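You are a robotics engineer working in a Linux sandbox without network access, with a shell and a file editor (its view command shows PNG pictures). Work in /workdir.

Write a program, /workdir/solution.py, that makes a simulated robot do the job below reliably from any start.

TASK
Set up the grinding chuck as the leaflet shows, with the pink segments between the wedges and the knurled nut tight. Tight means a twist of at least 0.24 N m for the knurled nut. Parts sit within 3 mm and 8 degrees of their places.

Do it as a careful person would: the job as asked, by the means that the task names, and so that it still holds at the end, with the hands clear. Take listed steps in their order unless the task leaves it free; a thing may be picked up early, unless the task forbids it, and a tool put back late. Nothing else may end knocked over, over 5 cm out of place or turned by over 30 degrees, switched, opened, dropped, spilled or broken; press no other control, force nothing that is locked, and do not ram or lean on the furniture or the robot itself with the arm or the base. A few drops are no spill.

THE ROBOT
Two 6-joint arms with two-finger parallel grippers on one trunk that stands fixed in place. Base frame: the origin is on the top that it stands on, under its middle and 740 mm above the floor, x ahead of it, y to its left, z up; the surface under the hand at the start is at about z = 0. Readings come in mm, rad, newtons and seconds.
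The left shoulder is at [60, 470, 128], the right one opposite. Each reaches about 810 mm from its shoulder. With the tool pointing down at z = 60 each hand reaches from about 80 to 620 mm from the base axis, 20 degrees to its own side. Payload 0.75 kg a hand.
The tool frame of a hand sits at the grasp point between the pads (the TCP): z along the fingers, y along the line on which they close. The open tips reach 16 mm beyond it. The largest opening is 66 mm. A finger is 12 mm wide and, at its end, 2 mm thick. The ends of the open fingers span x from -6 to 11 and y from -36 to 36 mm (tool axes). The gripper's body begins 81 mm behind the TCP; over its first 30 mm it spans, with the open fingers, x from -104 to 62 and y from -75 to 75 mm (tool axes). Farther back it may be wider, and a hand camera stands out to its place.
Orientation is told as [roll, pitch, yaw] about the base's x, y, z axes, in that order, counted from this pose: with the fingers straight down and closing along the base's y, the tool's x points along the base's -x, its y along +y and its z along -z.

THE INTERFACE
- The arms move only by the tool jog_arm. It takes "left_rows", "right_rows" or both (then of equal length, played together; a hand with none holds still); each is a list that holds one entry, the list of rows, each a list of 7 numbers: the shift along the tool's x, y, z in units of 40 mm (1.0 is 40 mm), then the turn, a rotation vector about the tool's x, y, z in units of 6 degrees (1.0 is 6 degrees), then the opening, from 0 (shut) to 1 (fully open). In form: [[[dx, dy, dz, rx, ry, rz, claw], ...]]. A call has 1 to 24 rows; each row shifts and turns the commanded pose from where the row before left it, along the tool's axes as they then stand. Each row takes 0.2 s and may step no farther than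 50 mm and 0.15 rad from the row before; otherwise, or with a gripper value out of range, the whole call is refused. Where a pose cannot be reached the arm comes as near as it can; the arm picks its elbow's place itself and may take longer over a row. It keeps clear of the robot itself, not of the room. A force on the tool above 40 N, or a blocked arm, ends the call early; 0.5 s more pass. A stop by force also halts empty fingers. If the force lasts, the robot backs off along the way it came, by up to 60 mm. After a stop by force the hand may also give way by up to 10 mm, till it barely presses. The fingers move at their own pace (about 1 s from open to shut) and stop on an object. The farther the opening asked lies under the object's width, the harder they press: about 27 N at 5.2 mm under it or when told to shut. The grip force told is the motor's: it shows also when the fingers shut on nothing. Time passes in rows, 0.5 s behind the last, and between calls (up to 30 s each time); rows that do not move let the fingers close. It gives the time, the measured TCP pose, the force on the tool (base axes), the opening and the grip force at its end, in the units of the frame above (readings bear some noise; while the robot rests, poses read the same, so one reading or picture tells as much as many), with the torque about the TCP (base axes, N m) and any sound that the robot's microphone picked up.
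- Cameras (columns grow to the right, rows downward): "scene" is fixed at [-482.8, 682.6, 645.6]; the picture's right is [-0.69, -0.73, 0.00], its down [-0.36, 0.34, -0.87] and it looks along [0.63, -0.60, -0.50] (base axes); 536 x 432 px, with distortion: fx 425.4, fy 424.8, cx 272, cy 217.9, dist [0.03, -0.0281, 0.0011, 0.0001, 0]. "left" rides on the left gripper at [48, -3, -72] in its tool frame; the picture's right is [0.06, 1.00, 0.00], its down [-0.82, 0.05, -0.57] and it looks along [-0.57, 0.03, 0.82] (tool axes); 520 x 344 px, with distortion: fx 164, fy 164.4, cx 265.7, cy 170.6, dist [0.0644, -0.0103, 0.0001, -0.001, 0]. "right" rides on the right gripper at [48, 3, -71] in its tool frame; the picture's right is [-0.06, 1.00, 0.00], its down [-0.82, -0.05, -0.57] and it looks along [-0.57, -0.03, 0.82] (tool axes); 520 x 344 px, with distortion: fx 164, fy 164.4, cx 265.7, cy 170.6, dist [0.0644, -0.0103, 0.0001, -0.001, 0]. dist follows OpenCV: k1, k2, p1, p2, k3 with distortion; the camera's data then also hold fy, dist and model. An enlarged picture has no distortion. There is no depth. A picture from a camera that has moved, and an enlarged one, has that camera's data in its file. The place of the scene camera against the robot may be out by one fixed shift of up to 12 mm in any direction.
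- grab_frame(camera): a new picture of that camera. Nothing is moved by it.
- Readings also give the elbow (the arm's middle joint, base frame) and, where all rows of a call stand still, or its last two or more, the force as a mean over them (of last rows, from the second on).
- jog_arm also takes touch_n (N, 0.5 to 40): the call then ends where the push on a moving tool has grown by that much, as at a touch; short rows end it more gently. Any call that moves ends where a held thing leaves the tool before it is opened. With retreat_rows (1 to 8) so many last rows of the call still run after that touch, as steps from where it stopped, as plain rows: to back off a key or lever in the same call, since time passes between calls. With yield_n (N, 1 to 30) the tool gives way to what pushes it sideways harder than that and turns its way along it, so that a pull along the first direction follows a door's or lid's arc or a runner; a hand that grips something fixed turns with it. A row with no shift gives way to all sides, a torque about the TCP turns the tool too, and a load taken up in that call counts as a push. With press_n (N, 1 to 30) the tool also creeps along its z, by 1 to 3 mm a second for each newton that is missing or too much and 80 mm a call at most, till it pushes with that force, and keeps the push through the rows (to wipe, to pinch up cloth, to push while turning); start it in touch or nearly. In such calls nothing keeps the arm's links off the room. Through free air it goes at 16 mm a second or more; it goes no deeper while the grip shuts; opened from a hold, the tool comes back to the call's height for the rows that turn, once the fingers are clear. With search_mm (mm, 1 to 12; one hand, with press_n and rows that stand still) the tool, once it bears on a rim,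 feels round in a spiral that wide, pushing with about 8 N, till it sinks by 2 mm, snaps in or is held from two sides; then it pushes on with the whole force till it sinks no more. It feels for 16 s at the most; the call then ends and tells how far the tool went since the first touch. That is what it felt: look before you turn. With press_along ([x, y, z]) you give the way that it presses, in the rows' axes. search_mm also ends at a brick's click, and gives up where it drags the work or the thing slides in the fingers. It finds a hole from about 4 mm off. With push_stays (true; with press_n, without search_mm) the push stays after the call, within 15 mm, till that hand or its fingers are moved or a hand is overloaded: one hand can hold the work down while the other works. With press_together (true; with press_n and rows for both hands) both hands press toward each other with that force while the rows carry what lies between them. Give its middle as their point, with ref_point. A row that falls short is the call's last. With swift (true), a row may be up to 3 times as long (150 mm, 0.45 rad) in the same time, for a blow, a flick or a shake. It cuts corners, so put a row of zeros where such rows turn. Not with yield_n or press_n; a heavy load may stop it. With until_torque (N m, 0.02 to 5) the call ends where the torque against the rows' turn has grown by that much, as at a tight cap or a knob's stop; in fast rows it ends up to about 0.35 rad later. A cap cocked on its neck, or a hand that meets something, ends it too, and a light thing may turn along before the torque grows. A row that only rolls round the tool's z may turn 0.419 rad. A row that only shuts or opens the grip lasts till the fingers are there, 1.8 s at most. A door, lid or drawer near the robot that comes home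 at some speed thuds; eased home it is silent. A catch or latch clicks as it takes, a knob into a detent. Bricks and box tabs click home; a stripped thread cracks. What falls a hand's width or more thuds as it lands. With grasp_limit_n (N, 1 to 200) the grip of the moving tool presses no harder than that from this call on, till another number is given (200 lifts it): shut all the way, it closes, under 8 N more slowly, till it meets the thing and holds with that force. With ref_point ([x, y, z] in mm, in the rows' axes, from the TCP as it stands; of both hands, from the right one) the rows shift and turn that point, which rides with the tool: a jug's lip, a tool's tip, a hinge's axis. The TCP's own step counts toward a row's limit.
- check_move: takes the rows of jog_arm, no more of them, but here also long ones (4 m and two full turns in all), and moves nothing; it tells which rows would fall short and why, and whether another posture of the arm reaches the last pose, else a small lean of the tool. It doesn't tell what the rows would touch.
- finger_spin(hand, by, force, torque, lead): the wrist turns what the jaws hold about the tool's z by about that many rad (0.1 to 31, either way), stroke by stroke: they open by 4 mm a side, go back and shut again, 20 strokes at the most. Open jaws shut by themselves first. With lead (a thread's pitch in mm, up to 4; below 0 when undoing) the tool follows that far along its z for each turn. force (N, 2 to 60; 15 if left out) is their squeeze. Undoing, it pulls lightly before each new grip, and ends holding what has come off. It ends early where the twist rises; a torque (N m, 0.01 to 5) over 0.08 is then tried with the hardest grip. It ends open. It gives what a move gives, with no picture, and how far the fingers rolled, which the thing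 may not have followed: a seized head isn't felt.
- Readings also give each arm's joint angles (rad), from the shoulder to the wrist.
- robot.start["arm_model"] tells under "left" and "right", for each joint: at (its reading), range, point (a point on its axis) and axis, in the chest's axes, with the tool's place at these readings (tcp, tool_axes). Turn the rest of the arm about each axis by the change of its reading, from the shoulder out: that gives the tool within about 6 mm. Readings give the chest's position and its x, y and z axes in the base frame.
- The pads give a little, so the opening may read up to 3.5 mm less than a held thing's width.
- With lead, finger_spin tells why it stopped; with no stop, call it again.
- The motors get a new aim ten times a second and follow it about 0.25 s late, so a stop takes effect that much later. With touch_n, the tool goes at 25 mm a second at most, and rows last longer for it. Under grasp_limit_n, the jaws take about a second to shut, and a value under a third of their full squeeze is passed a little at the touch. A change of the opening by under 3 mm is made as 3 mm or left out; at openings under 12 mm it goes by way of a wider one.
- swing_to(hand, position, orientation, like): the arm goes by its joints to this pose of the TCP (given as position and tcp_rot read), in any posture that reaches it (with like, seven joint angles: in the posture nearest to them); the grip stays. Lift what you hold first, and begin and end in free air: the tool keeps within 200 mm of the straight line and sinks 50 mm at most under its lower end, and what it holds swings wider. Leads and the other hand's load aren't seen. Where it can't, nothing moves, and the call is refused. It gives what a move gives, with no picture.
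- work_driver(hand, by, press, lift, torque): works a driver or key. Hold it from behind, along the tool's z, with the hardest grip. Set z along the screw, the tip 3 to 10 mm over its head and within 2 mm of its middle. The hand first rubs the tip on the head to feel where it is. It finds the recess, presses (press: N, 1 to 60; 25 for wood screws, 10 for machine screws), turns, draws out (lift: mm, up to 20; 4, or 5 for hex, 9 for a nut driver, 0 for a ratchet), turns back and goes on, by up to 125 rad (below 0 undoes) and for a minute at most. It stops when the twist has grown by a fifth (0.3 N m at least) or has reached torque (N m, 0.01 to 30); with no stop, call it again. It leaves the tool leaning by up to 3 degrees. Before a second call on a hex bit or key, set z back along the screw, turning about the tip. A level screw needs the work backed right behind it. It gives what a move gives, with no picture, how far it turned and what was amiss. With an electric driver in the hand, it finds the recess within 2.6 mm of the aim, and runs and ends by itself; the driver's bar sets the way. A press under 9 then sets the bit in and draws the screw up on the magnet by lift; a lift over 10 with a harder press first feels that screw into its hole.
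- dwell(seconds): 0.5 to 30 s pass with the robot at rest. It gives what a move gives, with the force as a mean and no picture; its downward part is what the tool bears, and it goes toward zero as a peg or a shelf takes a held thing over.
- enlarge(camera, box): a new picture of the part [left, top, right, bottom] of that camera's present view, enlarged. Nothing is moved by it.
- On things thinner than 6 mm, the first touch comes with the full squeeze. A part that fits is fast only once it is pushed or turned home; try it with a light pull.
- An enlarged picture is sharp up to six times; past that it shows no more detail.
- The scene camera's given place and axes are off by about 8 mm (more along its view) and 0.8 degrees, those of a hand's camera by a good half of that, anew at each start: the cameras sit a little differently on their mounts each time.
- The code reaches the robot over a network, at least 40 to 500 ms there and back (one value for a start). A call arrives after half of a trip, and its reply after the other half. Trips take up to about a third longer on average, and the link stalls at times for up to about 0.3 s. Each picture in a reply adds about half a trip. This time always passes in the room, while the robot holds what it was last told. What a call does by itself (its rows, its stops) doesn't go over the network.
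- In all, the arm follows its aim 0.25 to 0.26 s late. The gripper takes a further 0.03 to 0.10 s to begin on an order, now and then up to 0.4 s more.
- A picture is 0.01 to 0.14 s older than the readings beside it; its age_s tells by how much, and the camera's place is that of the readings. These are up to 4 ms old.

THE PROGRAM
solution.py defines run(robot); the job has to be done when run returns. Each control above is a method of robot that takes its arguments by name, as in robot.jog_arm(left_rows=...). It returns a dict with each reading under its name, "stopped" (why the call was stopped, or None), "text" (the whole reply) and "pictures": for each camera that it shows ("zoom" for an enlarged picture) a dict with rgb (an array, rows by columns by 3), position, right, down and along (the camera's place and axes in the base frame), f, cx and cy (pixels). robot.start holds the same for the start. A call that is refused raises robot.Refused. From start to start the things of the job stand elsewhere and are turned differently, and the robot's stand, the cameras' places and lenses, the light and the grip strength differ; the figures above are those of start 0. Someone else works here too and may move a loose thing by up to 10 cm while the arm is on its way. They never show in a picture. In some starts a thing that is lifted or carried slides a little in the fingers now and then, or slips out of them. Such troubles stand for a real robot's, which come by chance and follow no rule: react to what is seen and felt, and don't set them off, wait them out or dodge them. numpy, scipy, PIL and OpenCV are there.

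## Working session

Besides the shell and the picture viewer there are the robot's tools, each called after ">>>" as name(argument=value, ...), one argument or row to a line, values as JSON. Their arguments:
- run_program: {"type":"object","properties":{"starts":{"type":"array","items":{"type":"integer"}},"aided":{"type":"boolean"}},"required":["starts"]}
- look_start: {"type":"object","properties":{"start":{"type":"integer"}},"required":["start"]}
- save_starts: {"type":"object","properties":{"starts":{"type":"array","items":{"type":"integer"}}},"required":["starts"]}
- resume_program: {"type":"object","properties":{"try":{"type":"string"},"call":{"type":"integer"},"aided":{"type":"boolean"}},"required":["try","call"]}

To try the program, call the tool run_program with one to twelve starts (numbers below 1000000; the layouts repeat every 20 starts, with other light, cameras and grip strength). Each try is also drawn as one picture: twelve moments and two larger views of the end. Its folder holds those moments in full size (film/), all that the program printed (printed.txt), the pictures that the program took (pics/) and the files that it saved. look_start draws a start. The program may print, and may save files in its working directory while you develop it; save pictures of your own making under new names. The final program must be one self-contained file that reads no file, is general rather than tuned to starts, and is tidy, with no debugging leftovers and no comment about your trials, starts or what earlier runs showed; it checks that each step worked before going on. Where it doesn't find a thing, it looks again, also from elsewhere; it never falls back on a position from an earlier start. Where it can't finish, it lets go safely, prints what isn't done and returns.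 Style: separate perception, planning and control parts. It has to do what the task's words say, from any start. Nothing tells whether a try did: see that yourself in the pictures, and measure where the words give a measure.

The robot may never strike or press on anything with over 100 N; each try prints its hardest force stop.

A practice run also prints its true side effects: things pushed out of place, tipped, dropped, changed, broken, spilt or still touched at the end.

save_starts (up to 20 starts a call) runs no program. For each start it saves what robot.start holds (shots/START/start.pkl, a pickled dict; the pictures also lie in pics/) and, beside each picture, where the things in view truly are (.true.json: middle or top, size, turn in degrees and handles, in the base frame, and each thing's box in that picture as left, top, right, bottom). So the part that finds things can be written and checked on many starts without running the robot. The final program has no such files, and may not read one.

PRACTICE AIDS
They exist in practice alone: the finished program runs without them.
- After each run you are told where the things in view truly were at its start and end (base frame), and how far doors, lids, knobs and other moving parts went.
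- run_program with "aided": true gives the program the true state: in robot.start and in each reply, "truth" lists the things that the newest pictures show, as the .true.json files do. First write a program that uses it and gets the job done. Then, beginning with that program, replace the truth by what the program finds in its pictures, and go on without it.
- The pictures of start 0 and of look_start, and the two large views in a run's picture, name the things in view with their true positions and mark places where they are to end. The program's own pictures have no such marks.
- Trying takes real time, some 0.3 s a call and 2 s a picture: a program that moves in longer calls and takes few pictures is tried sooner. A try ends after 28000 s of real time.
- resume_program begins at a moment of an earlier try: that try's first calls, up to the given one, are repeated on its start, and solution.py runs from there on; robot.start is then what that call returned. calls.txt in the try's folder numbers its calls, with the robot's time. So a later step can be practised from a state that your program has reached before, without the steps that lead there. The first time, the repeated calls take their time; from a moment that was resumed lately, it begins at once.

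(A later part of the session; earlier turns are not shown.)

```bash
cd /workdir; cat src/h_look.py; cat runs/032_start44/printed.txt | tail -20; cat runs/032_start51/printed.txt | tail -20
```

```text
# ---------------------------------------------------------------------- control: looking around

SURVEY_TILES = ([90, 0, 285, 130], [245, 0, 440, 130])
CHUCK_TILE = [130, 0, 390, 173]
SURVEY_PLACES = ([(175, y) for y in (330, 230, 130, 30)],
                 [(x, y) for x, ys in ((250, (0, 90, 180, 270, 380)), (110, (280, 190, 100))) for y in ys])
# Yaw from the arm's heading, height, distance back from the axis, roll and pitch.
CHUCK_VIEWS = ((0, 170, 30, 0, 0), (-50, 115, 30, 8, 0), (-100, 150, 20, 0, 10), (-150, 115, 30, -8, 0),
               (-20, 115, 30, 0, -10), (50, 150, 30, 8, 0), (100, 115, 20, 0, 10), (150, 130, 30, -8, 0))


def survey_pose(arm, x, y):
    return hand_down([x, arm.sign * y, 250], -arm.sign * 90)


def parked_pose(arm):
    return survey_pose(arm, 200, 370)


def view_of(arm, T, yaw, height, back, roll=0, pitch=0):
    heading = np.degrees(np.arctan2(*(T[:2, 3] - arm.chain.pivots[0, :2])[::-1]))
    return hand_down([*T[:2, 3], height], heading + yaw) @ pose([-back, 0, 0], turn(np.radians([roll, pitch, 0])))


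def survey_shots(arm, places):
    shots = []
    for place in places:
        arm.go(survey_pose(arm, *place))
        shots.append(arm.shoot(*SURVEY_TILES))
    return shots


def sight_fingers(arm):
    """Tie the camera to the hand by looking at the fingertips."""
    calibration = arm.calibration
    for y, gap in itertools.product((330, 400, 260, 190), (30, FULL_GAP)):
        arm.go(survey_pose(arm, 175, y))
        arm.grip(gap)
        shot = arm.shoot(arm.box_round(apply(arm.hand, finger_outline(arm.gap).points), 0.1))
        found = fit_fingers(shot)
        if found.score > 0.8:
            calibration.finger_sights.append(calibration.sight(shot, found, doubt(0.3, 0.3, 0.5, 0.2, 0.2, 0.2)))
        if len(calibration.finger_sights) == 2:
            break
    if not calibration.finger_sights:
        raise Trouble(f"the {arm.side} camera does not make out its fingers")
    adjust([calibration], pose())


def sight_chuck(arm, chuck):
    """Calibrate an arm by looking at the chuck from many sides; gives the chuck's pose as this arm sees it."""
    calibration, shots = arm.calibration, []
    for yaw, height, *others in CHUCK_VIEWS:
        views = [view_of(arm, chuck, yaw, z, *others) for z in (height, 115)]
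        for view in [T for T in views if arm.reaches(T)][:1]:
            arm.go(view)
            shot = arm.shoot(CHUCK_TILE)
            found = fit_chuck_roughly(shot, chuck)
            if found.score > 0.5:
                shots.append(shot)
                calibration.chuck_sights.append(calibration.sight(shot, found, doubt(0.4, 0.4, 0.4, 0.15, 0.15, 30)))
                chuck = adjust([calibration], chuck)
    if len(shots) < 5:
        raise Trouble(f"the {arm.side} camera does not make out the chuck")
    for shot in shots:
        shot.update()
    turned = turn_to_pins(shots[::2], chuck)
    chuck = turned @ yawed(60 * round(yaw_of(inv(turned) @ chuck) / 60))
    calibration.chuck_sights = [calibration.sight(shot, fit([shot], CHUCK, chuck, doubt(3, 3, 3, 1, 1, 2), (6, 3, 2, 1.5)),
                                                  doubt(0.25, 0.25, 0.25, 0.07, 0.07, 0.1)) for shot in shots]
    return chuck


class Lookout:
    """Keeps the world up to date with the hands' cameras."""

    def __init__(self, arms, world):
        self.arms, self.world, self.wood = arms, world, {}

    def prepare(self):
        """Calibrate both arms and find everything on the table."""
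        for arm in self.arms:
            arm.line(hand_down([200, arm.sign * 380, 250], 0), 30)
            arm.go(parked_pose(arm))
            arm.resync()
        chuck, shots = None, []
        for count, arm in enumerate(self.arms, 1):
            sight_fingers(arm)
            own = survey_shots(arm, SURVEY_PLACES[0])
            self.wood[arm.calibration] = wood_colour(own)
            chuck = sight_chuck(arm, self.seek_chuck(arm, own) if chuck is None else chuck)
            chuck = adjust([a.calibration for a in self.arms[:count]], chuck)
            arm.go(parked_pose(arm))
            shots += own
        for shot in shots:
            shot.update()
        self.world.furnish(chuck, self.seek_leaflet(shots))
        for shot in shots:
            self.take_in(shot)

    def seek_chuck(self, arm, shots):
        for places in SURVEY_PLACES[1:] + ([],):
            chuck = find_chuck(shots)
            if chuck is not None:
                return chuck
            shots = survey_shots(arm, places)
        raise Trouble("the chuck is not to be seen")

    def seek_leaflet(self, shots):
        leaflet = find_leaflet(shots, self.wood)
        if leaflet is None:
            raise Trouble("the leaflet, which the hands must keep clear of, is not to be seen")
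        return leaflet

    def travel(self, arm, goal, load=None):
        """Take a hand to a pose, round everything that is known, after parking the other one."""
        for other in self.arms:
            if other is not arm and apart(other.hand, parked_pose(other)) > 40:
                other.follow(plan_route(self.world, other, parked_pose(other)))
        arm.follow(plan_route(self.world, arm, goal, load))

    def search(self, near):
        """Look for missing parts from more and more places, beginning near a pose."""
        for places in SURVEY_PLACES:
            views = [(arm, survey_pose(arm, *place)) for arm in self.arms for place in places]
            for arm, view in sorted(views, key=lambda entry: apart(entry[1], near)):
                if self.world.missing() and arm.reaches(view):
                    self.travel(arm, view)
                    for part in self.take_in(arm.shoot(*SURVEY_TILES), self.world.missing()):
                        self.examine(arm, part)

    def examine(self, arm, part):
        """Look at a part from three sides, since it may have fallen in any way."""
        world, shots = self.world, []
        for view in filter(arm.reaches, (view_of(arm, pose(part.middle), yaw, 130, -10) for yaw in (-110, 0, 110))):
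            with contextlib.suppress(Blocked):
                self.travel(arm, view)
                shots.append(arm.shoot(arm.box_round(apply(part.pose, part.kind.solid.corners), 0.1)))
        if len(shots) > 1:
            world.forget(part)
            found = fit_any_way(shots, part.kind, part.pose, world.faces_near(part.pose))
            if found.score > 0.5 and not world.in_chuck(apply(found.pose, part.kind.solid.corners)):
                world.parts.append(Part(part.kind, found.pose))

    def see_chuck(self, shot, blockers):
        """The chuck's pose as an arm has to take it in its present posture."""
        prior = doubt(1.5, 1.5, 1.5, 0.3, 0.3, 0.5)
        return self.follow_chuck(fit([shot], self.world.assembly(), self.world.chuck, prior, (10, 5, 3, 2), blockers))

    def follow_chuck(self, found):
        world = self.world
        if found.score < 0.28:
            raise Trouble("the chuck is not where it was")
        if apart(found.pose, world.chuck) > 2 or abs(yaw_of(inv(world.chuck) @ found.pose)) > 1.2:
            world.furnish(yawed(yaw_of(found.pose), [*found.pose[:2, 3], 0]), world.leaflet)
        return found.pose

    def check_seat(self, shot, chuck, kind, seat):
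        """Note whether a part sits in a seat, stands askew there or is not there at all; tells whether it sits."""
        world, goal = self.world, chuck @ kind.seats[seat]
        noted = next((p for p in world.seated(kind) if p.seat == seat), None)
        blockers = apply(chuck, world.assembly(noted).triangles)
        if len(visible_points(shot, kind.solid, goal, blockers)) < 60:
            return noted is not None
        others = [raised(goal, z) for z in np.arange(4, kind.entry + 4, 4)]
        others += [goal @ pose([0, 0, a / 6]) @ pitched(a) for a in (8, 16, 24, 32) if kind is SEGMENT]
        found = refit(shot, kind.solid, goal, table_doubt(goal, 3, 4 if kind is NUT else 2, 1.5, 4), blockers, others, 0.55)
        error, top = inv(goal) @ found.pose, UP * kind.height
        shift, eye = apply(error, top) - top, apply(inv(goal), shot.camera[:3, 3]) - top
        # No part lies below its seat: one that seems to was only taken to be too far away.
        shift -= eye / eye[2] * min(shift[2], 0)
        shift[2] -= min(shift[2], kind.entry if kind is NUT else 2)
        there = found.score > (0.5 if kind is WEDGE else 0.38)
        sits = there and np.linalg.norm(shift) < 2.8 and angle_between(error, pose()) < 7
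        world.forget(noted)
        world.parts = [p for p in world.parts if p.seat is not None or p.kind is not kind or apart(p.pose, goal) > 15]
        if there:
            world.parts.append(Part(kind, world.chuck @ kind.seats[seat] @ (pose() if sits else error), seat if sits else None))
        return sits

    def inspect(self, arm, also=()):
        """From above, follow the chuck wherever it was pushed, and check its segments and these other (kind, seat) pairs."""
        world = self.world
        views = [(a, view_of(a, world.chuck, 0, height, 30)) for height in (170, 130) for a in (arm, *self.arms)]
        arm, view = max(views, key=lambda entry: entry[0].reaches(entry[1]))
        self.travel(arm, view)
        shot, shifts = arm.shoot(CHUCK_TILE), np.arange(-24, 25, 12)
        others = [world.chuck @ yawed(a, [x, y, 0]) for x in shifts for y in shifts for a in (0, -10, 10)]
        chuck = self.follow_chuck(refit(shot, world.assembly(), world.chuck, doubt(6, 6, 1.5, 0.3, 0.3, 4), NO_TRIANGLES, others, 0.42))
        for kind, seat in [(SEGMENT, p.seat) for p in world.seated(SEGMENT)] + list(also):
            self.check_seat(shot, chuck, kind, seat)

    def take_in(self, shot, strays=()):
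        """Check the loose parts that a shot should show, drop those that it doesn't, and add what is new in it; gives that."""
        world, doubtful = self.world, []
        for part in world.loose():
            blockers = world.faces_near(part.pose, part)
            if in_plain_view(shot, part.kind.solid, part.pose, blockers):
                score = fit_loose_part([shot], part.kind, [part.pose], blockers).score
                if score < 0.5:
                    world.parts.remove(part)
                    doubtful += [part] * bool(score > 0.27)
        found = find_parts(shot, self.wood[shot.calibration], world.known_faces(), apply(world.chuck, CHUCK.triangles), strays)
        new = [Part(kind, result.pose) for kind, result in found]
        for part in new + doubtful:
            same = [p for p in doubtful if p.kind is part.kind and p.matches(part.pose)]
            if all(np.linalg.norm((part.middle - p.middle)[:2 if p.seat is None else 3]) > 17 for p in world.parts):
                world.parts.append(same[0] if same else part)
        return [part for part in new if part in world.parts]
Trying again: dropped on purpose.
Giving up: there is no room to grasp the pink segment.
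Not done: 1 x pink segment not in place.
Not done: 1 x star clamp not in place.
Not done: 1 x thick washer not in place.
Not done: 1 x knurled nut not in place.
Not done: the nut is not known to be tight; it took 0.00 N m.
Trying again: dropped on purpose.
Trying again: dropped on purpose.
Trying again: dropped on purpose.
Giving up: there is no room to grasp the pink segment.
Not done: 1 x pink segment not in place.
Not done: 1 x star clamp not in place.
Not done: 1 x thick washer not in place.
Not done: 1 x knurled nut not in place.
Not done: the nut is not known to be tight; it took 0.00 N m.
```

View /workdir/runs/032_start44/film.png

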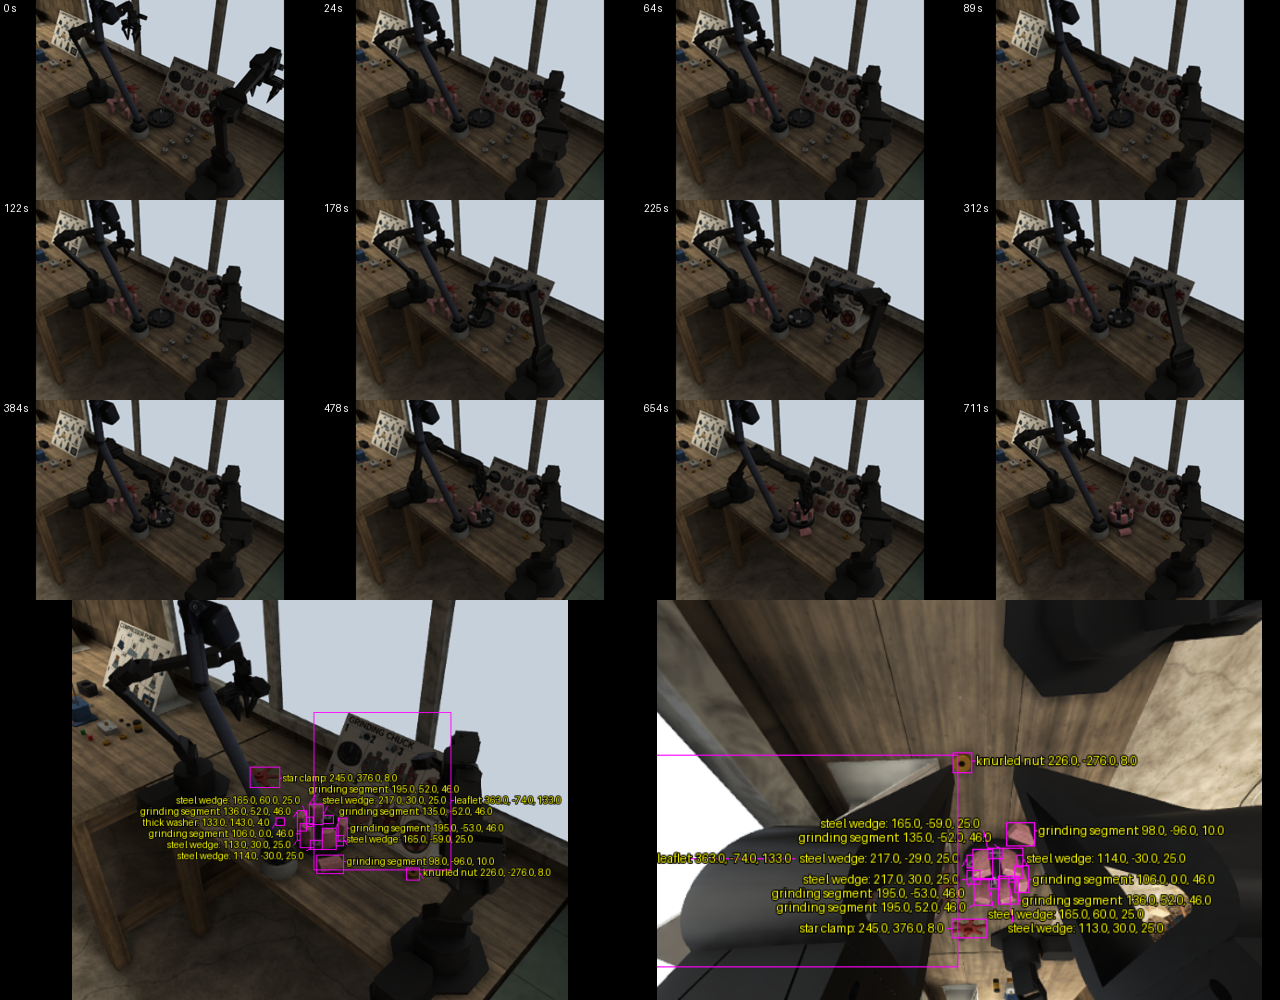

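View /workdir/runs/032_start51/film.png

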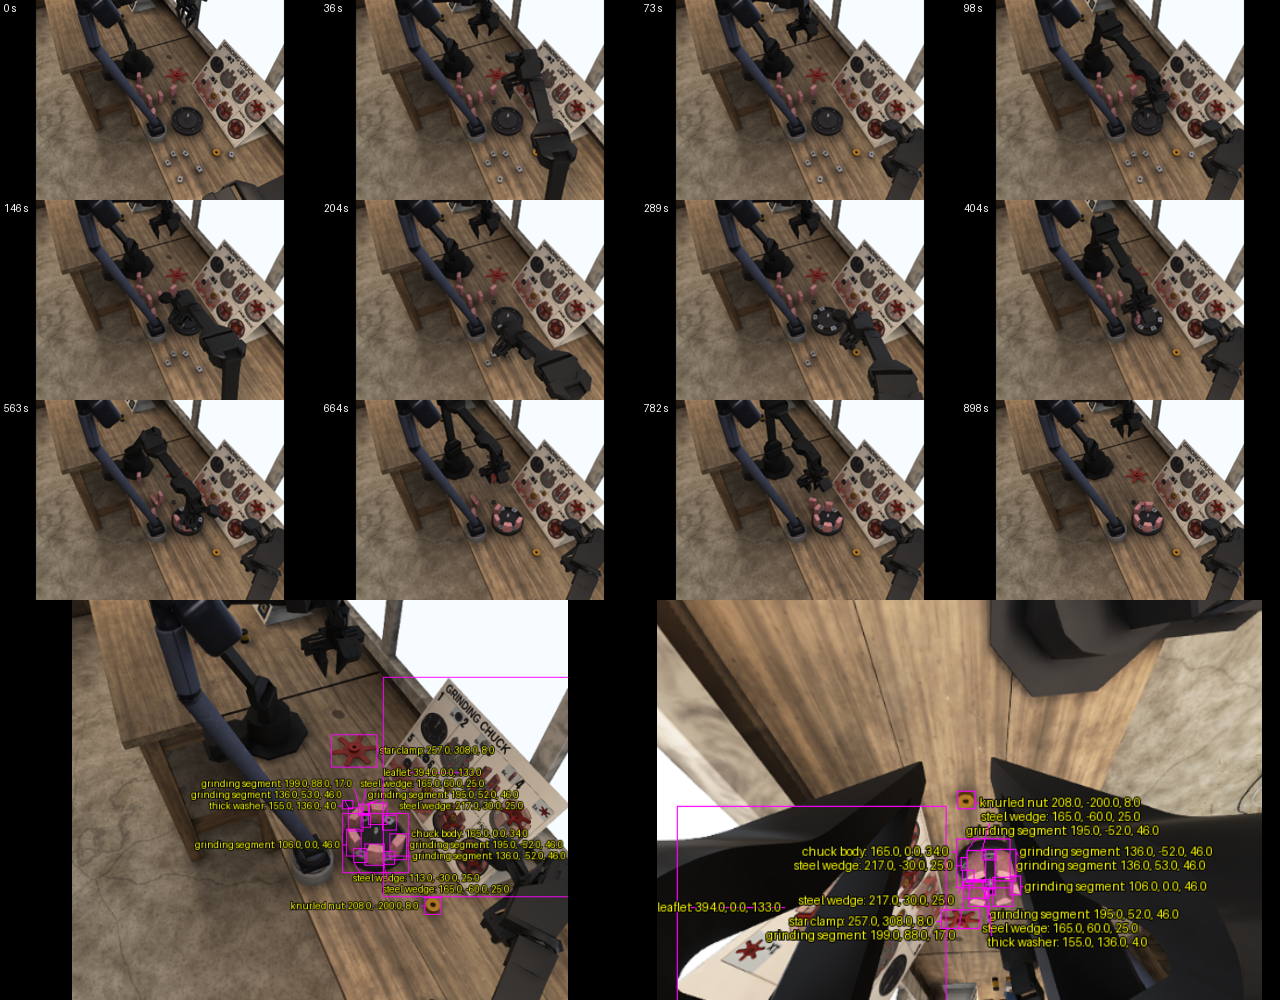

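```bash
cd /workdir; cat src/g_arm.py; cat src/a_geometry.py; cat dev/resume_stub.py dev/ed.py dev/st.py
```

```text
# ------------------------------------------------------------------------------------- control

FULL_GAP = 65.9


class Friction:
    """How far each joint's command must lead the joint for it to move: sag and friction, estimated as it goes."""

    SCATTER = np.array([1.5, 3, 4, 2.2, 3.5, 3]) / 1000

    def __init__(self):
        self.state = np.zeros((6, 2))
        self.covariance = np.tile(np.diag([0.002, 0.0012]) ** 2, (6, 1, 1))

    def lead(self, chain, joints, way):
        pivots = chain.links(joints)[1]
        reach = np.linalg.norm(pivots[4, :2] - pivots[0, :2])
        sag = np.array([0, 4.3 - 0.06 * reach, -6, 0, -0.5, 0]) / 1000
        band = np.array([2.2, 5.5 + 0.0276 * reach, 7, 1.4, 3, 3.2]) / 1000
        return sag + self.state[:, 0] + way * np.maximum(band + self.state[:, 1], 0.3 * band)

    def learn(self, way, shortfall, travel):
        self.covariance += np.diag([0.0005, 0.0003]) ** 2 + min(1, travel) * np.diag([0.002, 0.0007]) ** 2
        for j in np.flatnonzero(way):
            h = np.array([1, way[j]])
            gain = self.covariance[j] @ h / (h @ self.covariance[j] @ h + self.SCATTER[j] ** 2)
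            self.state[j] += gain * shortfall[j]
            self.covariance[j] -= np.outer(gain, h @ self.covariance[j])


class Arm:
    """One arm with its gripper and camera, steered in joint space round the friction of its joints."""

    STILL = np.array([0.4, 0.8, 0.5, 1.0, 1.0, 2.0]) / 1000

    def __init__(self, robot, side):
        self.robot, self.side, self.sign = robot, side, 1 if side == "left" else -1
        self.chain, self.friction = Chain(robot.start, side), Friction()
        self.lens = robot.start["pictures"][side]
        self.read(robot.start)
        self.calibration = Calibration(self.chain, inv(self.chain.forward(self.joints)) @ self.camera_pose(self.lens))
        self.command, self.claw = self.joints.copy(), min(1.0, self.gap / FULL_GAP)

    @staticmethod
    def camera_pose(data):
        return pose(data["position"], squared(np.array([data["right"], data["down"], data["along"]]).T))

    @property
    def hand(self):
        return self.calibration.hand(self.joints)

    def read(self, reply):
        rotation = Rotation.from_euler("xyz", reply[self.side + "_tcp_rot"]).as_matrix() @ FINGERS_DOWN
        rough = np.array(reply[self.side + "_joint angles"])[JOINTS]
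        joints = self.chain.inverse(pose(reply[self.side + "_position"], rotation), rough)
        self.joints = rough if joints is None else joints
        self.gap, self.twist = reply[self.side + "_finger_gap"], reply[self.side + "_moment"][2]
        return reply

    def resync(self):
        """Put the robot's hidden commanded pose where this program believes it to be. Only in free air."""
        joints, T = self.joints, self.chain.forward(self.joints)
        with contextlib.suppress(self.robot.Refused):
            self.read(self.robot.swing_to(
                hand=self.side, position=T[:3, 3].tolist(), like=np.insert(joints, 2, 0).tolist(),
                orientation=Rotation.from_matrix(T[:3, :3] @ FINGERS_DOWN).as_euler("xyz").tolist()))
            self.command, self.friction = joints, Friction()

    def rows(self, commands):
        """The rows that lead from each of these joint commands to the next."""
        poses = [self.chain.forward(joints) for joints in commands]
        steps = [untwist(inv(a) @ b) for a, b in zip(poses, poses[1:])]
        return [np.r_[step[:3] / 40, np.degrees(step[3:]) / 6, self.claw].tolist() for step in steps]

    def play(self, commands, pace, rest=0):
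        """Send joint commands as rows of at most pace mm, then rest rows that stand still."""
        path = [self.command]
        for command in commands:
            quarters = np.array(self.rows(np.linspace(path[-1], command, 5)))[:, :6].reshape(4, 2, 3)
            count = max(4 * (np.linalg.norm(quarters, axis=2) * [40 / pace, 0.8]).max(), np.abs(command - path[-1]).max() / 0.13)
            path += list(np.linspace(path[-1], command, int(count) + 2)[1:])
        path += path[-1:] * rest
        for first in range(0, len(path) - 1, 24):
            stopped = self.jog(path[first + 1:first + 25])
            if stopped:
                raise Trouble(f"the {self.side} arm {stopped.split(';')[0]}")

    def jog(self, commands, **options):
        """Gives why the move was stopped, or None. After a stop the robot's command is its measured pose."""
        path = [self.command, *commands]
        try:
            reply = self.read(self.robot.jog_arm(**{self.side + "_rows": [self.rows(path)]}, **options))
        except self.robot.Refused as refusal:
            raise Trouble(f"the {self.side} arm refused a move: {refusal}") from refusal
        self.command = self.joints if reply["stopped"] else commands[-1]
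        shortfall = re.search(r"out of reach\D*(\d+)(?:.*?short by ([\d.]+))?", reply["text"])
        if shortfall:
            row = min(int(shortfall[1]), len(commands))
            before, after = path[row - 1:row + 1]
            length = np.linalg.norm((self.chain.forward(after) - self.chain.forward(before))[:3, 3])
            self.command = after + (before - after) * min(1, float(shortfall[2] or 0) / max(length, 0.1))
            raise Blocked(f"the {self.side} arm fell short of its target")
        return reply["stopped"]

    def reaches(self, target):
        return bool(self.chain.allows(self.calibration.joints(target), 0.15))

    def may_go(self, target):
        """Ask the robot whether it would let the hand go straight to a pose."""
        try:
            commands, _, _ = self.led(self.straight(target))
        except Blocked:
            return False
        return "fall short" not in self.robot.check_move(**{self.side + "_rows": [self.rows([self.command, *commands])]})["text"]

    @property
    def wrist(self):
        """The wrist's roll, clockwise as seen from above."""
        return self.joints[5] * self.chain.mirror

    def roll(self, angle, **options):
        """Turn the wrist alone, clockwise; tells whether it was stopped."""
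        steps = np.linspace(0, angle * self.chain.mirror, int(abs(angle) / 0.33) + 2)[1:]
        return bool(self.jog([self.command + np.eye(6)[5] * step for step in steps], **options))

    def led(self, waypoints):
        """Commands that lead each joint through waypoints by its friction; also the joints' last way and their goal."""
        commands, here, way = [], self.joints, None
        for goal in waypoints:
            before, way = way, np.sign(goal - here) * (np.abs(goal - here) > self.STILL)
            if before is None or (way != before).any():
                commands.append(here + self.friction.lead(self.chain, here, way))
            here = np.where(way, goal, here)
            commands.append(here + self.friction.lead(self.chain, here, way))
        return commands, way, here

    def follow(self, waypoints, pace=30, learn=True):
        commands, way, goal = self.led(waypoints)
        travel = np.linalg.norm((goal - self.joints)[:5])
        self.play(commands, pace, rest=1)
        if learn:
            self.friction.learn(way, goal - self.joints, travel)

    def go(self, target):
        """Move the hand by the shortest way of the joints. Only high above the table."""
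        joints = self.calibration.joints(target)
        if not self.chain.allows(joints):
            raise Blocked(f"the {self.side} arm cannot reach its target")
        self.follow([joints])

    def relax(self):
        """Take the push out of the joints."""
        with contextlib.suppress(Blocked):
            self.play([self.joints + self.friction.lead(self.chain, self.joints, 0)], 30, 1)

    def straight(self, target):
        """Joint waypoints on the straight line to a hand pose."""
        start, joints, waypoints = self.hand, self.joints, []
        step = untwist(inv(start) @ target)
        for share in np.linspace(0, 1, int(np.linalg.norm(step[:3]) / 25) + 2)[1:]:
            joints = self.calibration.joints(start @ twist(share * step), joints)
            if joints is None:
                raise Blocked(f"the {self.side} arm cannot reach its target")
            waypoints.append(joints)
        return waypoints

    def line(self, target, pace=15, learn=True):
        self.follow(self.straight(target), pace, learn)

    def lift(self, height, pace=12):
        """Raise the hand; slantwise away from the robot's post where the robot allows no other way."""
        top = raised(self.hand, height)
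        x, y = unit(top[:2, 3])
        targets = [pose([out * x - round_ * y, out * y + round_ * x, 0]) @ top
                   for out, round_ in ((0, 0), (4, 0), (8, 5), (8, -5), (20, 0))]
        self.line(top if apart(top, pose()) > 130 else next(filter(self.may_go, targets), targets[-1]), pace)

    def withdraw(self, gap):
        """Open to at least this gap and get into free air, whatever stops the hand on its way."""
        for _ in range(4):
            with contextlib.suppress(Trouble):
                self.grip(max(gap, self.gap))
                self.lift(np.clip(120 - self.hand[2, 3], 15, 70))
                break
        self.resync()

    def miss(self, target, point=UP * TIP):
        """How far a point of the hand (its frame) is from its target: sideways, upward, and in degrees."""
        shift = apply(self.hand, point) - apply(target, point)
        return np.linalg.norm(shift[:2]), shift[2], angle_between(target, self.hand)

    def settle(self, target, sideways=0.6, upward=1.0, point=UP * TIP):
        """Correct the hand's pose till it is within these bounds; tells whether it came within twice of them."""
        for _ in range(8):
            aside, above, turned = self.miss(target, point)
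            if aside < sideways and abs(above) < upward and turned < 0.8:
                return True
            with contextlib.suppress(Blocked):
                self.line(target)
        aside, above, _ = self.miss(target, point)
        return aside < 2 * sideways and abs(above) < 2 * upward

    def grip(self, gap):
        """Open or shut the fingers while the joints stay where they are."""
        self.claw = float(np.clip(gap / FULL_GAP, 0, 1))
        self.play([], 30, 2)

    def box_round(self, points, border):
        """The 3:2 box of the camera's view that shows these points of the room, border rad wider."""
        local = apply(inv(self.hand @ self.calibration.mount), points)
        ray = local[:, :2] / np.maximum(local[:, 2:], 10)
        r2 = np.minimum((ray * ray).sum(1, keepdims=True), 3)
        pixels = self.lens["f"] * ray * (1 + self.lens["dist"][0] * r2 + self.lens["dist"][1] * r2 * r2)
        pixels += [self.lens["cx"], self.lens["cy"]]
        full = np.array(self.lens["rgb"].shape[1::-1])
        low, high = (np.clip(p, 0, full) for p in (pixels.min(0) - border * self.lens["f"], pixels.max(0) + border * self.lens["f"]))
        size = np.minimum(np.array([1.5, 1]) * max(58, *((high - low) / [1.5, 1])), full)
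        corner = np.clip((low + high - size) / 2, 0, full - size)
        return np.r_[corner, corner + size]

    def shoot(self, *boxes):
        pictures = [self.robot.enlarge(camera=self.side, box=[int(v) for v in box])["pictures"]["zoom"] for box in boxes]
        return Shot([Picture(p) for p in pictures], self.joints, self.gap, self.calibration)
"""Set up the grinding chuck: six wedges, six segments, star clamp, washer and knurled nut.

Lengths are in mm and poses are 4x4 matrices in the base frame unless a name says otherwise.
The arms read their pose badly, so each one is first calibrated against the chuck with its own
camera. Every grasp and insertion is then aimed from a close picture and checked afterwards.
"""
import contextlib
import itertools
import re

import cv2
import numpy as np
from scipy.ndimage import gaussian_filter1d
from scipy.spatial import ConvexHull
from scipy.spatial.transform import Rotation


class Trouble(Exception):
    """A step did not work out as planned."""


class Blocked(Trouble):
    """The robot does not let an arm get to a pose."""


# ------------------------------------------------------------------------------------ geometry

FINGERS_DOWN = np.diag([-1.0, 1.0, -1.0])
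UP = np.array([0.0, 0.0, 1.0])
NO_TRIANGLES = np.zeros((0, 3, 3))


def pose(position=(0, 0, 0), rotation=np.eye(3)):
    T = np.eye(4)
    T[:3, :3], T[:3, 3] = rotation, position
    return T


def turn(vector):
    return cv2.Rodrigues(np.asarray(vector, float))[0]


def twist(d):
    return pose(d[:3], turn(d[3:]))


def untwist(T):
    return np.r_[T[:3, 3], Rotation.from_matrix(T[:3, :3]).as_rotvec()]


def inv(T):
    return pose(-T[:3, :3].T @ T[:3, 3], T[:3, :3].T)


def apply(T, points):
    return points @ T[:3, :3].T + T[:3, 3]


def unit(v):
    return v / np.maximum(np.linalg.norm(v, axis=-1, keepdims=True), 1e-9)


def squared(matrix):
    u, _, vt = np.linalg.svd(matrix)
    return u @ vt


def yawed(degrees, position=(0, 0, 0)):
    return pose(position, turn(UP * np.radians(degrees)))


def pitched(degrees):
    return pose(rotation=turn([0, np.radians(degrees), 0]))


def raised(T, height):
    return pose(UP * height) @ T


def hand_down(position, yaw, pitch=0.0):
    return yawed(yaw, position) @ pose(rotation=FINGERS_DOWN) @ pitched(pitch)


def yaw_of(T):
    return np.degrees(np.arctan2(T[1, 0], T[0, 0]))


def lean_of(hand):
    return np.degrees(np.arccos(np.clip(-hand[2, 2], -1, 1)))


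def angle_between(A, B):
    return np.degrees(np.arccos(np.clip(((A[:3, :3] * B[:3, :3]).sum() - 1) / 2, -1, 1)))


def apart(A, B):
    return np.linalg.norm(A[:2, 3] - B[:2, 3])
import sys; sys.path.insert(0,'/workdir/dev')
import tr, rec, sol, glob
def run(robot):
    def job(r):
        t=robot.start['time_s']; d=[d for d in glob.glob('/workdir/runs/BATCH_*') if f' {t:.1f} s' in open(d+'/calls.txt').read().split('\n')[-2]][0]
        L=rec.undump(d+'/state_end.pkl',r); L.world.slack=0; r.reply=robot.start
        try: print(sol.screw_down(L,sol.assemble(L)))
        except sol.Trouble as e: print('GIVING UP',e)
    tr.run(robot,job,limit=170)
def sub(f,a,b,n=1):
    f='/workdir/src/'+f; s=open(f).read(); assert s.count(a)>=1,(f,a); assert n!=1 or s.count(a)==1,(f,a,s.count(a)); open(f,'w').write(s.replace(a,b))
def cut(f,a,b,new):
    f='/workdir/src/'+f; s=open(f).read(); i=s.index(a); j=s.index(b,i) if b else len(s); open(f,'w').write(s[:i]+new+s[j:])
"""Stray finder on logged search shots: st.py run state from to"""
import rec, sol, sys, time, pickle
from sol import *
np.set_printoptions(precision=1,suppress=True,linewidth=200)
def shots(log,L,a,b):
    arms={x.side:x for x in L.arms}; i=0
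    while i<=b and i<len(log):
        n,k,r=log[i]
        if n in('jog_arm','swing_to') and not isinstance(r,str) and i>a-12: [x.read(r) for x in L.arms]
        if n=='enlarge' and i>=a:
            j=i
            while j<len(log) and log[j][0]=='enlarge': j+=1
            arm=arms[k['camera']]
            yield i,Shot([Picture(rec.unpack(log[m][2])['pictures']['zoom']) for m in range(i,j)],arm.joints,arm.gap,arm.calibration),[t for m in range(i,j) for t in log[m][2].get('truth') or []]
            i=j-1
        i+=1
def draw(shot,found):
    ims=[]
    for p in shot.pictures:
        im=p.rgb[...,::-1].copy()
        for kind,T in found:
            c=visible_points(shot,kind.solid,T,NO_TRIANGLES)
            for x,y in p.project(apply(inv(shot.camera)@T,kind.solid.points[c])): cv2.circle(im,(int(x+.5),int(y+.5)),0,(0,255,0),-1)
        ims.append(im)
    return ims
if __name__=='__main__':
    d='/workdir/runs/'+sys.argv[1]; log,_=pickle.load(open(d+'/log.pkl','rb'))
    h=rec.undump(f'{d}/state_{sys.argv[2]}.pkl',None); L=h.lookout; w=L.world; w.forget(h.part); ims=[]
    for i,s,truth in shots(log,L,int(sys.argv[3]),int(sys.argv[4])):
        t=time.time(); F=find_parts(s,L.wood[s.calibration],w.known_faces(),apply(w.chuck,CHUCK.triangles),[h.kind])
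        print(i,round(time.time()-t,1),[(k.name,round(f.score,2),round(f.support),apply(f.pose,k.middle),round(180-lean_of(f.pose)),round(apply(f.pose,k.solid.corners)[:,2].min(),1)) for k,f in F],flush=True)
        if F: ims+=draw(s,[(k,f.pose) for k,f in F])[:2]
    if ims: ims=ims[:6]; ims+=[ims[0]*0]*(-len(ims)%3); cv2.imwrite('/workdir/v/a.png',np.vstack([np.hstack(ims[i:i+3]) for i in range(0,len(ims),3)]))
```

```bash
cd /workdir; cat dev/tr.py dev/stub.py; cat solution.py; cat dev/rep.py; df -h /workdir | tail -1
```

```text
"""Trace harness: runs sol.run with its methods wrapped."""
import sol, rec, time, traceback, os, shutil
from sol import *
np.set_printoptions(precision=1,suppress=True,linewidth=220)
D=lambda T:untwist(T)*[1,1,1,57.3,57.3,57.3]
def instrument(r,path='trace.txt',dump=True):
    log=open(path,'w'); last={}
    num=lambda:(len(r.log)-1 if isinstance(r,rec.Recorder) else r.i)+getattr(r,'__dict__').get('offset',0)
    P=lambda *a:print(num(),*a,file=log,flush=True)
    def wrap(cls,name,after=None,before=None):
        old=getattr(cls,name)
        def f(self,*a,**k):
            if before: before(self,*a)
            try: out=old(self,*a,**k)
            except Trouble as e:
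                if not getattr(e,'told',0): e.told=1; P('TROUBLE in',name,':',e,'score',round(last['f'].score,2) if 'f' in last else '')
                raise
            if after: after(self,out,*a)
            return out
        setattr(cls,name,f)
    oldfit=sol.fit
    def fit(*a,**k): last['f']=oldfit(*a,**k); return last['f']
    sol.fit=fit
    for n in('best_fit','fit_loose_part','refit'):
        def mk(old):
            def g(*a,**k): last['f']=old(*a,**k); return last['f']
            return g
        setattr(sol,n,mk(getattr(sol,n)))
    S=lambda:round(last['f'].score,2)
    inv_=lambda w:' '.join(f'{p.kind.name.split()[1][:3]}({p.middle[0]:.0f},{p.middle[1]:.0f})' for p in w.loose())
    def begin(h):
        P('==',h.kind.name,h.arm.side,'seat',h.seat,'tilt',round(lean_of(h.start@h.grasp.hand)),round(lean_of(h.goal@h.grasp.hand)),'width',h.grasp.width,'from',h.part.middle,'up',round(h.start[2,2],2),'t',round(r.now))
        if dump: rec.dump(h,f'state_{num()}.pkl')
    wrap(Handler,'carry_out',before=begin)
    wrap(Handler,'see_part',lambda h,o,s,T:P(' part',S(),D(inv(T)@o)))
    wrap(Handler,'see_held',lambda h,o,s:P(' held',S(),D(h.grasp.hand@h.held),h.arm.gap))
    wrap(Lookout,'see_chuck',lambda l,o,s,T:last.update(c=(S(),D(inv(l.world.chuck)@o))))
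    wrap(Handler,'aim',lambda h,o:P(' aim',D(inv(o@h.held)@h.arm.hand@h.held),'chuck',*last.get('c',())))
    wrap(Handler,'lower',lambda h,o,T,x:P(' lower',round(h.arm.miss(T,h.held[:3,3])[1],1),r.reply[h.arm.side+'_contact_force']))
    def seat_before(l,shot,chuck,kind,seat): last.pop('f',None)
    wrap(Lookout,'check_seat',lambda l,o,shot,chuck,kind,seat:P(' seat',kind.name.split()[1],seat,o,*((S(),round(last['f'].support),D(inv(chuck@kind.seats[seat])@last['f'].pose)) if 'f' in last else ('hidden',))),seat_before)
    wrap(Lookout,'follow_chuck',lambda l,o,f:last.pop('insp',0) and P(' inspect',round(f.score,2),D(o)))
    wrap(Lookout,'inspect',before=lambda l,*a:last.update(insp=1))
    wrap(Tightener,'regrip',lambda h,o:P(' regrip',S(),round(h.nut[2,3]-NUT.seats[0][2,3],2),'hand z',round(h.arm.hand[2,3]-h.nut[2,3]-h.GRASP.hand[2,3],1)))
    wrap(Tightener,'strain',lambda h,o:P(' tighten',round(o,3),round(h.arm.wrist,2),round(apart(h.arm.hand,h.nut),1),r.reply[h.arm.side+'_grasp_force']))
    wrap(Tightener,'tighten')
    wrap(Tightener,'run_down',before=lambda h:(P('== run_down t',round(r.now)),dump and rec.dump(h,f'state_{num()}.pkl')))
    wrap(Handler,'recover',before=lambda h:P(' recover',h.arm.gap,h.held is not None))
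    for n in('pick','insert','check_seat','stand_on_table','let_go','carry'): wrap(Handler,n)
    wrap(Arm,'settle',lambda a,o,T,*x:o or P(' unsettled',np.array(a.miss(T))))
    wrap(Arm,'jog',lambda a,o,rows:o and P(' STOP',o[:75],r.reply[a.side+'_contact_force'],a.hand[:3,3]))
    wrap(Lookout,'prepare',lambda l,o:P('chuck',D(l.world.chuck),'leaflet',D(l.world.leaflet),len(l.world.parts),inv_(l.world)))
    first=[]
    def bef(l,s,*x):
        last['inv']=inv_(l.world); last['L']=l; first.append(s)
        if len(first)==8 and dump:
            parts=l.world.parts; l.world.parts=[]; rec.dump((l,first),'survey.pkl'); l.world.parts=parts
        del first[9:]
    def aft(l,o,s,*x):
        a,b=set(last['inv'].split()),set(inv_(l.world).split())
        if a!=b: P(' take_in','-',*(a-b),'+',*(b-a))
    wrap(Lookout,'take_in',aft,bef)
    wrap(Lookout,'search',before=lambda l,n:l.world.missing() and P(' search',[k.name for k in l.world.missing()]))
    wrap(Lookout,'travel')
    pp=lambda p:f'{p.kind.name.split()[1]} {p.middle} lean {180-lean_of(p.pose):.0f} low {apply(p.pose,p.kind.solid.corners)[:,2].min():.1f} flat {p.kind.lies_flat(p.pose)}'
    def ex_b(l,arm,part):
        P(' examine',pp(part)); last['old']=list(l.world.parts)
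        if dump: rec.dump((l,arm,part),f'exam_{num()}.pkl')
    def ex_a(l,o,arm,part):
        new=[p for p in l.world.parts if p not in last['old']]
        T=min([t for t in r.truth or [] if t['name'].split()[-1]==part.kind.name.split()[-1]],key=lambda t:np.linalg.norm(t['centre']-part.middle),default={})
        P('  ->',*map(pp,new),S(),'TRUTH',T.get('centre'),T.get('tilt'))
    wrap(Lookout,'examine',ex_a,ex_b)
    return P,last
class Enough(BaseException): pass
def run(robot,job=None,extra=None,limit=1500):
    r=rec.Recorder(robot); P,last=instrument(r); extra and extra(r,P); shutil.copy(sol.__file__,'sol_used.txt'); t=time.process_time()
    shoot=Arm.shoot
    def limited(a,*b):
        if len(r.log)>limit: raise Enough()
        return shoot(a,*b)
    Arm.shoot=limited
    try: (job or sol.run)(r)
    except Enough: print('cut off by harness')
    except Exception: print(traceback.format_exc()[-1500:]); P(traceback.format_exc())
    finally: P('end t',round(r.now),'cpu',round(time.process_time()-t)); r.save(); 'L' in last and rec.dump(last['L'],'state_end.pkl')

def drops(share=0.3,most=5,kinds=None,span=(65,135)):
    """Practice only: lets go of a carried part at some place on its way."""
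    def extra(r,P):
        rng=np.random.default_rng(int(r.start['pictures']['left']['rgb'].sum())); old=Handler.carry; n=[0]
        def carry(h,height):
            if h.seat is not None and n[0]<most and rng.random()<share and (kinds is None or h.kind in kinds):
                n[0]+=1; arm=h.arm; here=arm.hand@h.held; c=h.world.chuck[:2,3]
                d=here[:2,3]-c; L=np.linalg.norm(d); at=c+d/L*min(L,rng.uniform(*span))
                if rng.random()<0.3 and h.world.loose(): o=min(h.world.loose(),key=lambda p:apart(p.pose,here)); at=o.middle[:2]+rng.uniform(-25,25,2)
                low=apply(here,h.kind.solid.corners)[:,2].min(); z=rng.uniform(15,35)+(78 if h.world.seated(SEGMENT) or np.linalg.norm(at-c)<45+h.kind.radius/2 else 36)
                goal=pose([*(at-here[:2,3]),z-low])@arm.hand
                try: h.lookout.travel(arm,goal,apply(h.held,h.kind.solid.points[::4]))
                except Blocked: return old(h,height)
                P('DROP',h.kind.name,at-c,round(z)); arm.grip(arm.gap+8); arm.grip(0)
                raise Trouble('dropped on purpose')
            return old(h,height)
        Handler.carry=carry
    return extra
import sys; sys.path.insert(0,'/workdir/dev')
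import tr
def run(robot): tr.run(robot)
import sys; sys.path.insert(0,'/workdir/dev')
import tr, sol
def run(robot): tr.run(robot,extra=tr.drops(0.35,4,sol.KINDS[1:],(75,135)))
"""Summary of a batch: rep.py 022"""
import sys,glob,re,pickle,numpy as np
for d in sorted(glob.glob(f'/workdir/runs/{sys.argv[1]}_*')):
    t=open(d+'/trace.txt').read().split('\n'); log,_=pickle.load(open(d+'/log.pkl','rb'))
    T=[r for n,k,r in log if not isinstance(r,str) and any('chuck' in x['name'] for x in r.get('truth') or [])][-1]['truth']
    ch=[x for x in T if 'chuck' in x['name']]; out=''
    if ch:
        c=np.array(ch[0]['centre'][:2]); errs=[]
        for x in T:
            z={'wedge':25,'segment':46,'clamp':44,'nut':67,'washer':56}.get(x['name'].split()[-1])
            if z:
                p=np.array(x['centre'][:2])-c; base=ch[0]['yaw']+90+(30 if z==25 else 0)
                a=np.radians(base+60*round((np.degrees(np.arctan2(p[1],p[0]))-base)/60)); g=np.array([np.cos(a),np.sin(a)])*(60 if z in(25,46) else 0)
                errs.append((round(float(np.linalg.norm(np.r_[p-g,x['centre'][2]-z])),1),x['tilt'],x['name'].split()[-1]))
        out=f"n={len(errs)} worst {max(errs)} tilt {max(e[1] for e in errs)} chuck {c} {ch[0]['yaw']}"
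    print(d.split('/')[-1],out,[l.split()[2] for l in t if ' tighten ' in l and '==' not in l],t[-2],'transfers',sum('==' in l for l in t)-1)
    for l in t:
        if re.search('TROUBLE|Trace|STOP(?!.*torque grew)(?!.*held thing)| search|seat .* False',l): print('    ',l[:140])
    p=[l for l in open(d+'/printed.txt').read().split('\n') if l and not l.startswith('Trying')]
    if p: print('    PRINTED',p)
/dev/vda        252G  8.0G   74G  10% /
```

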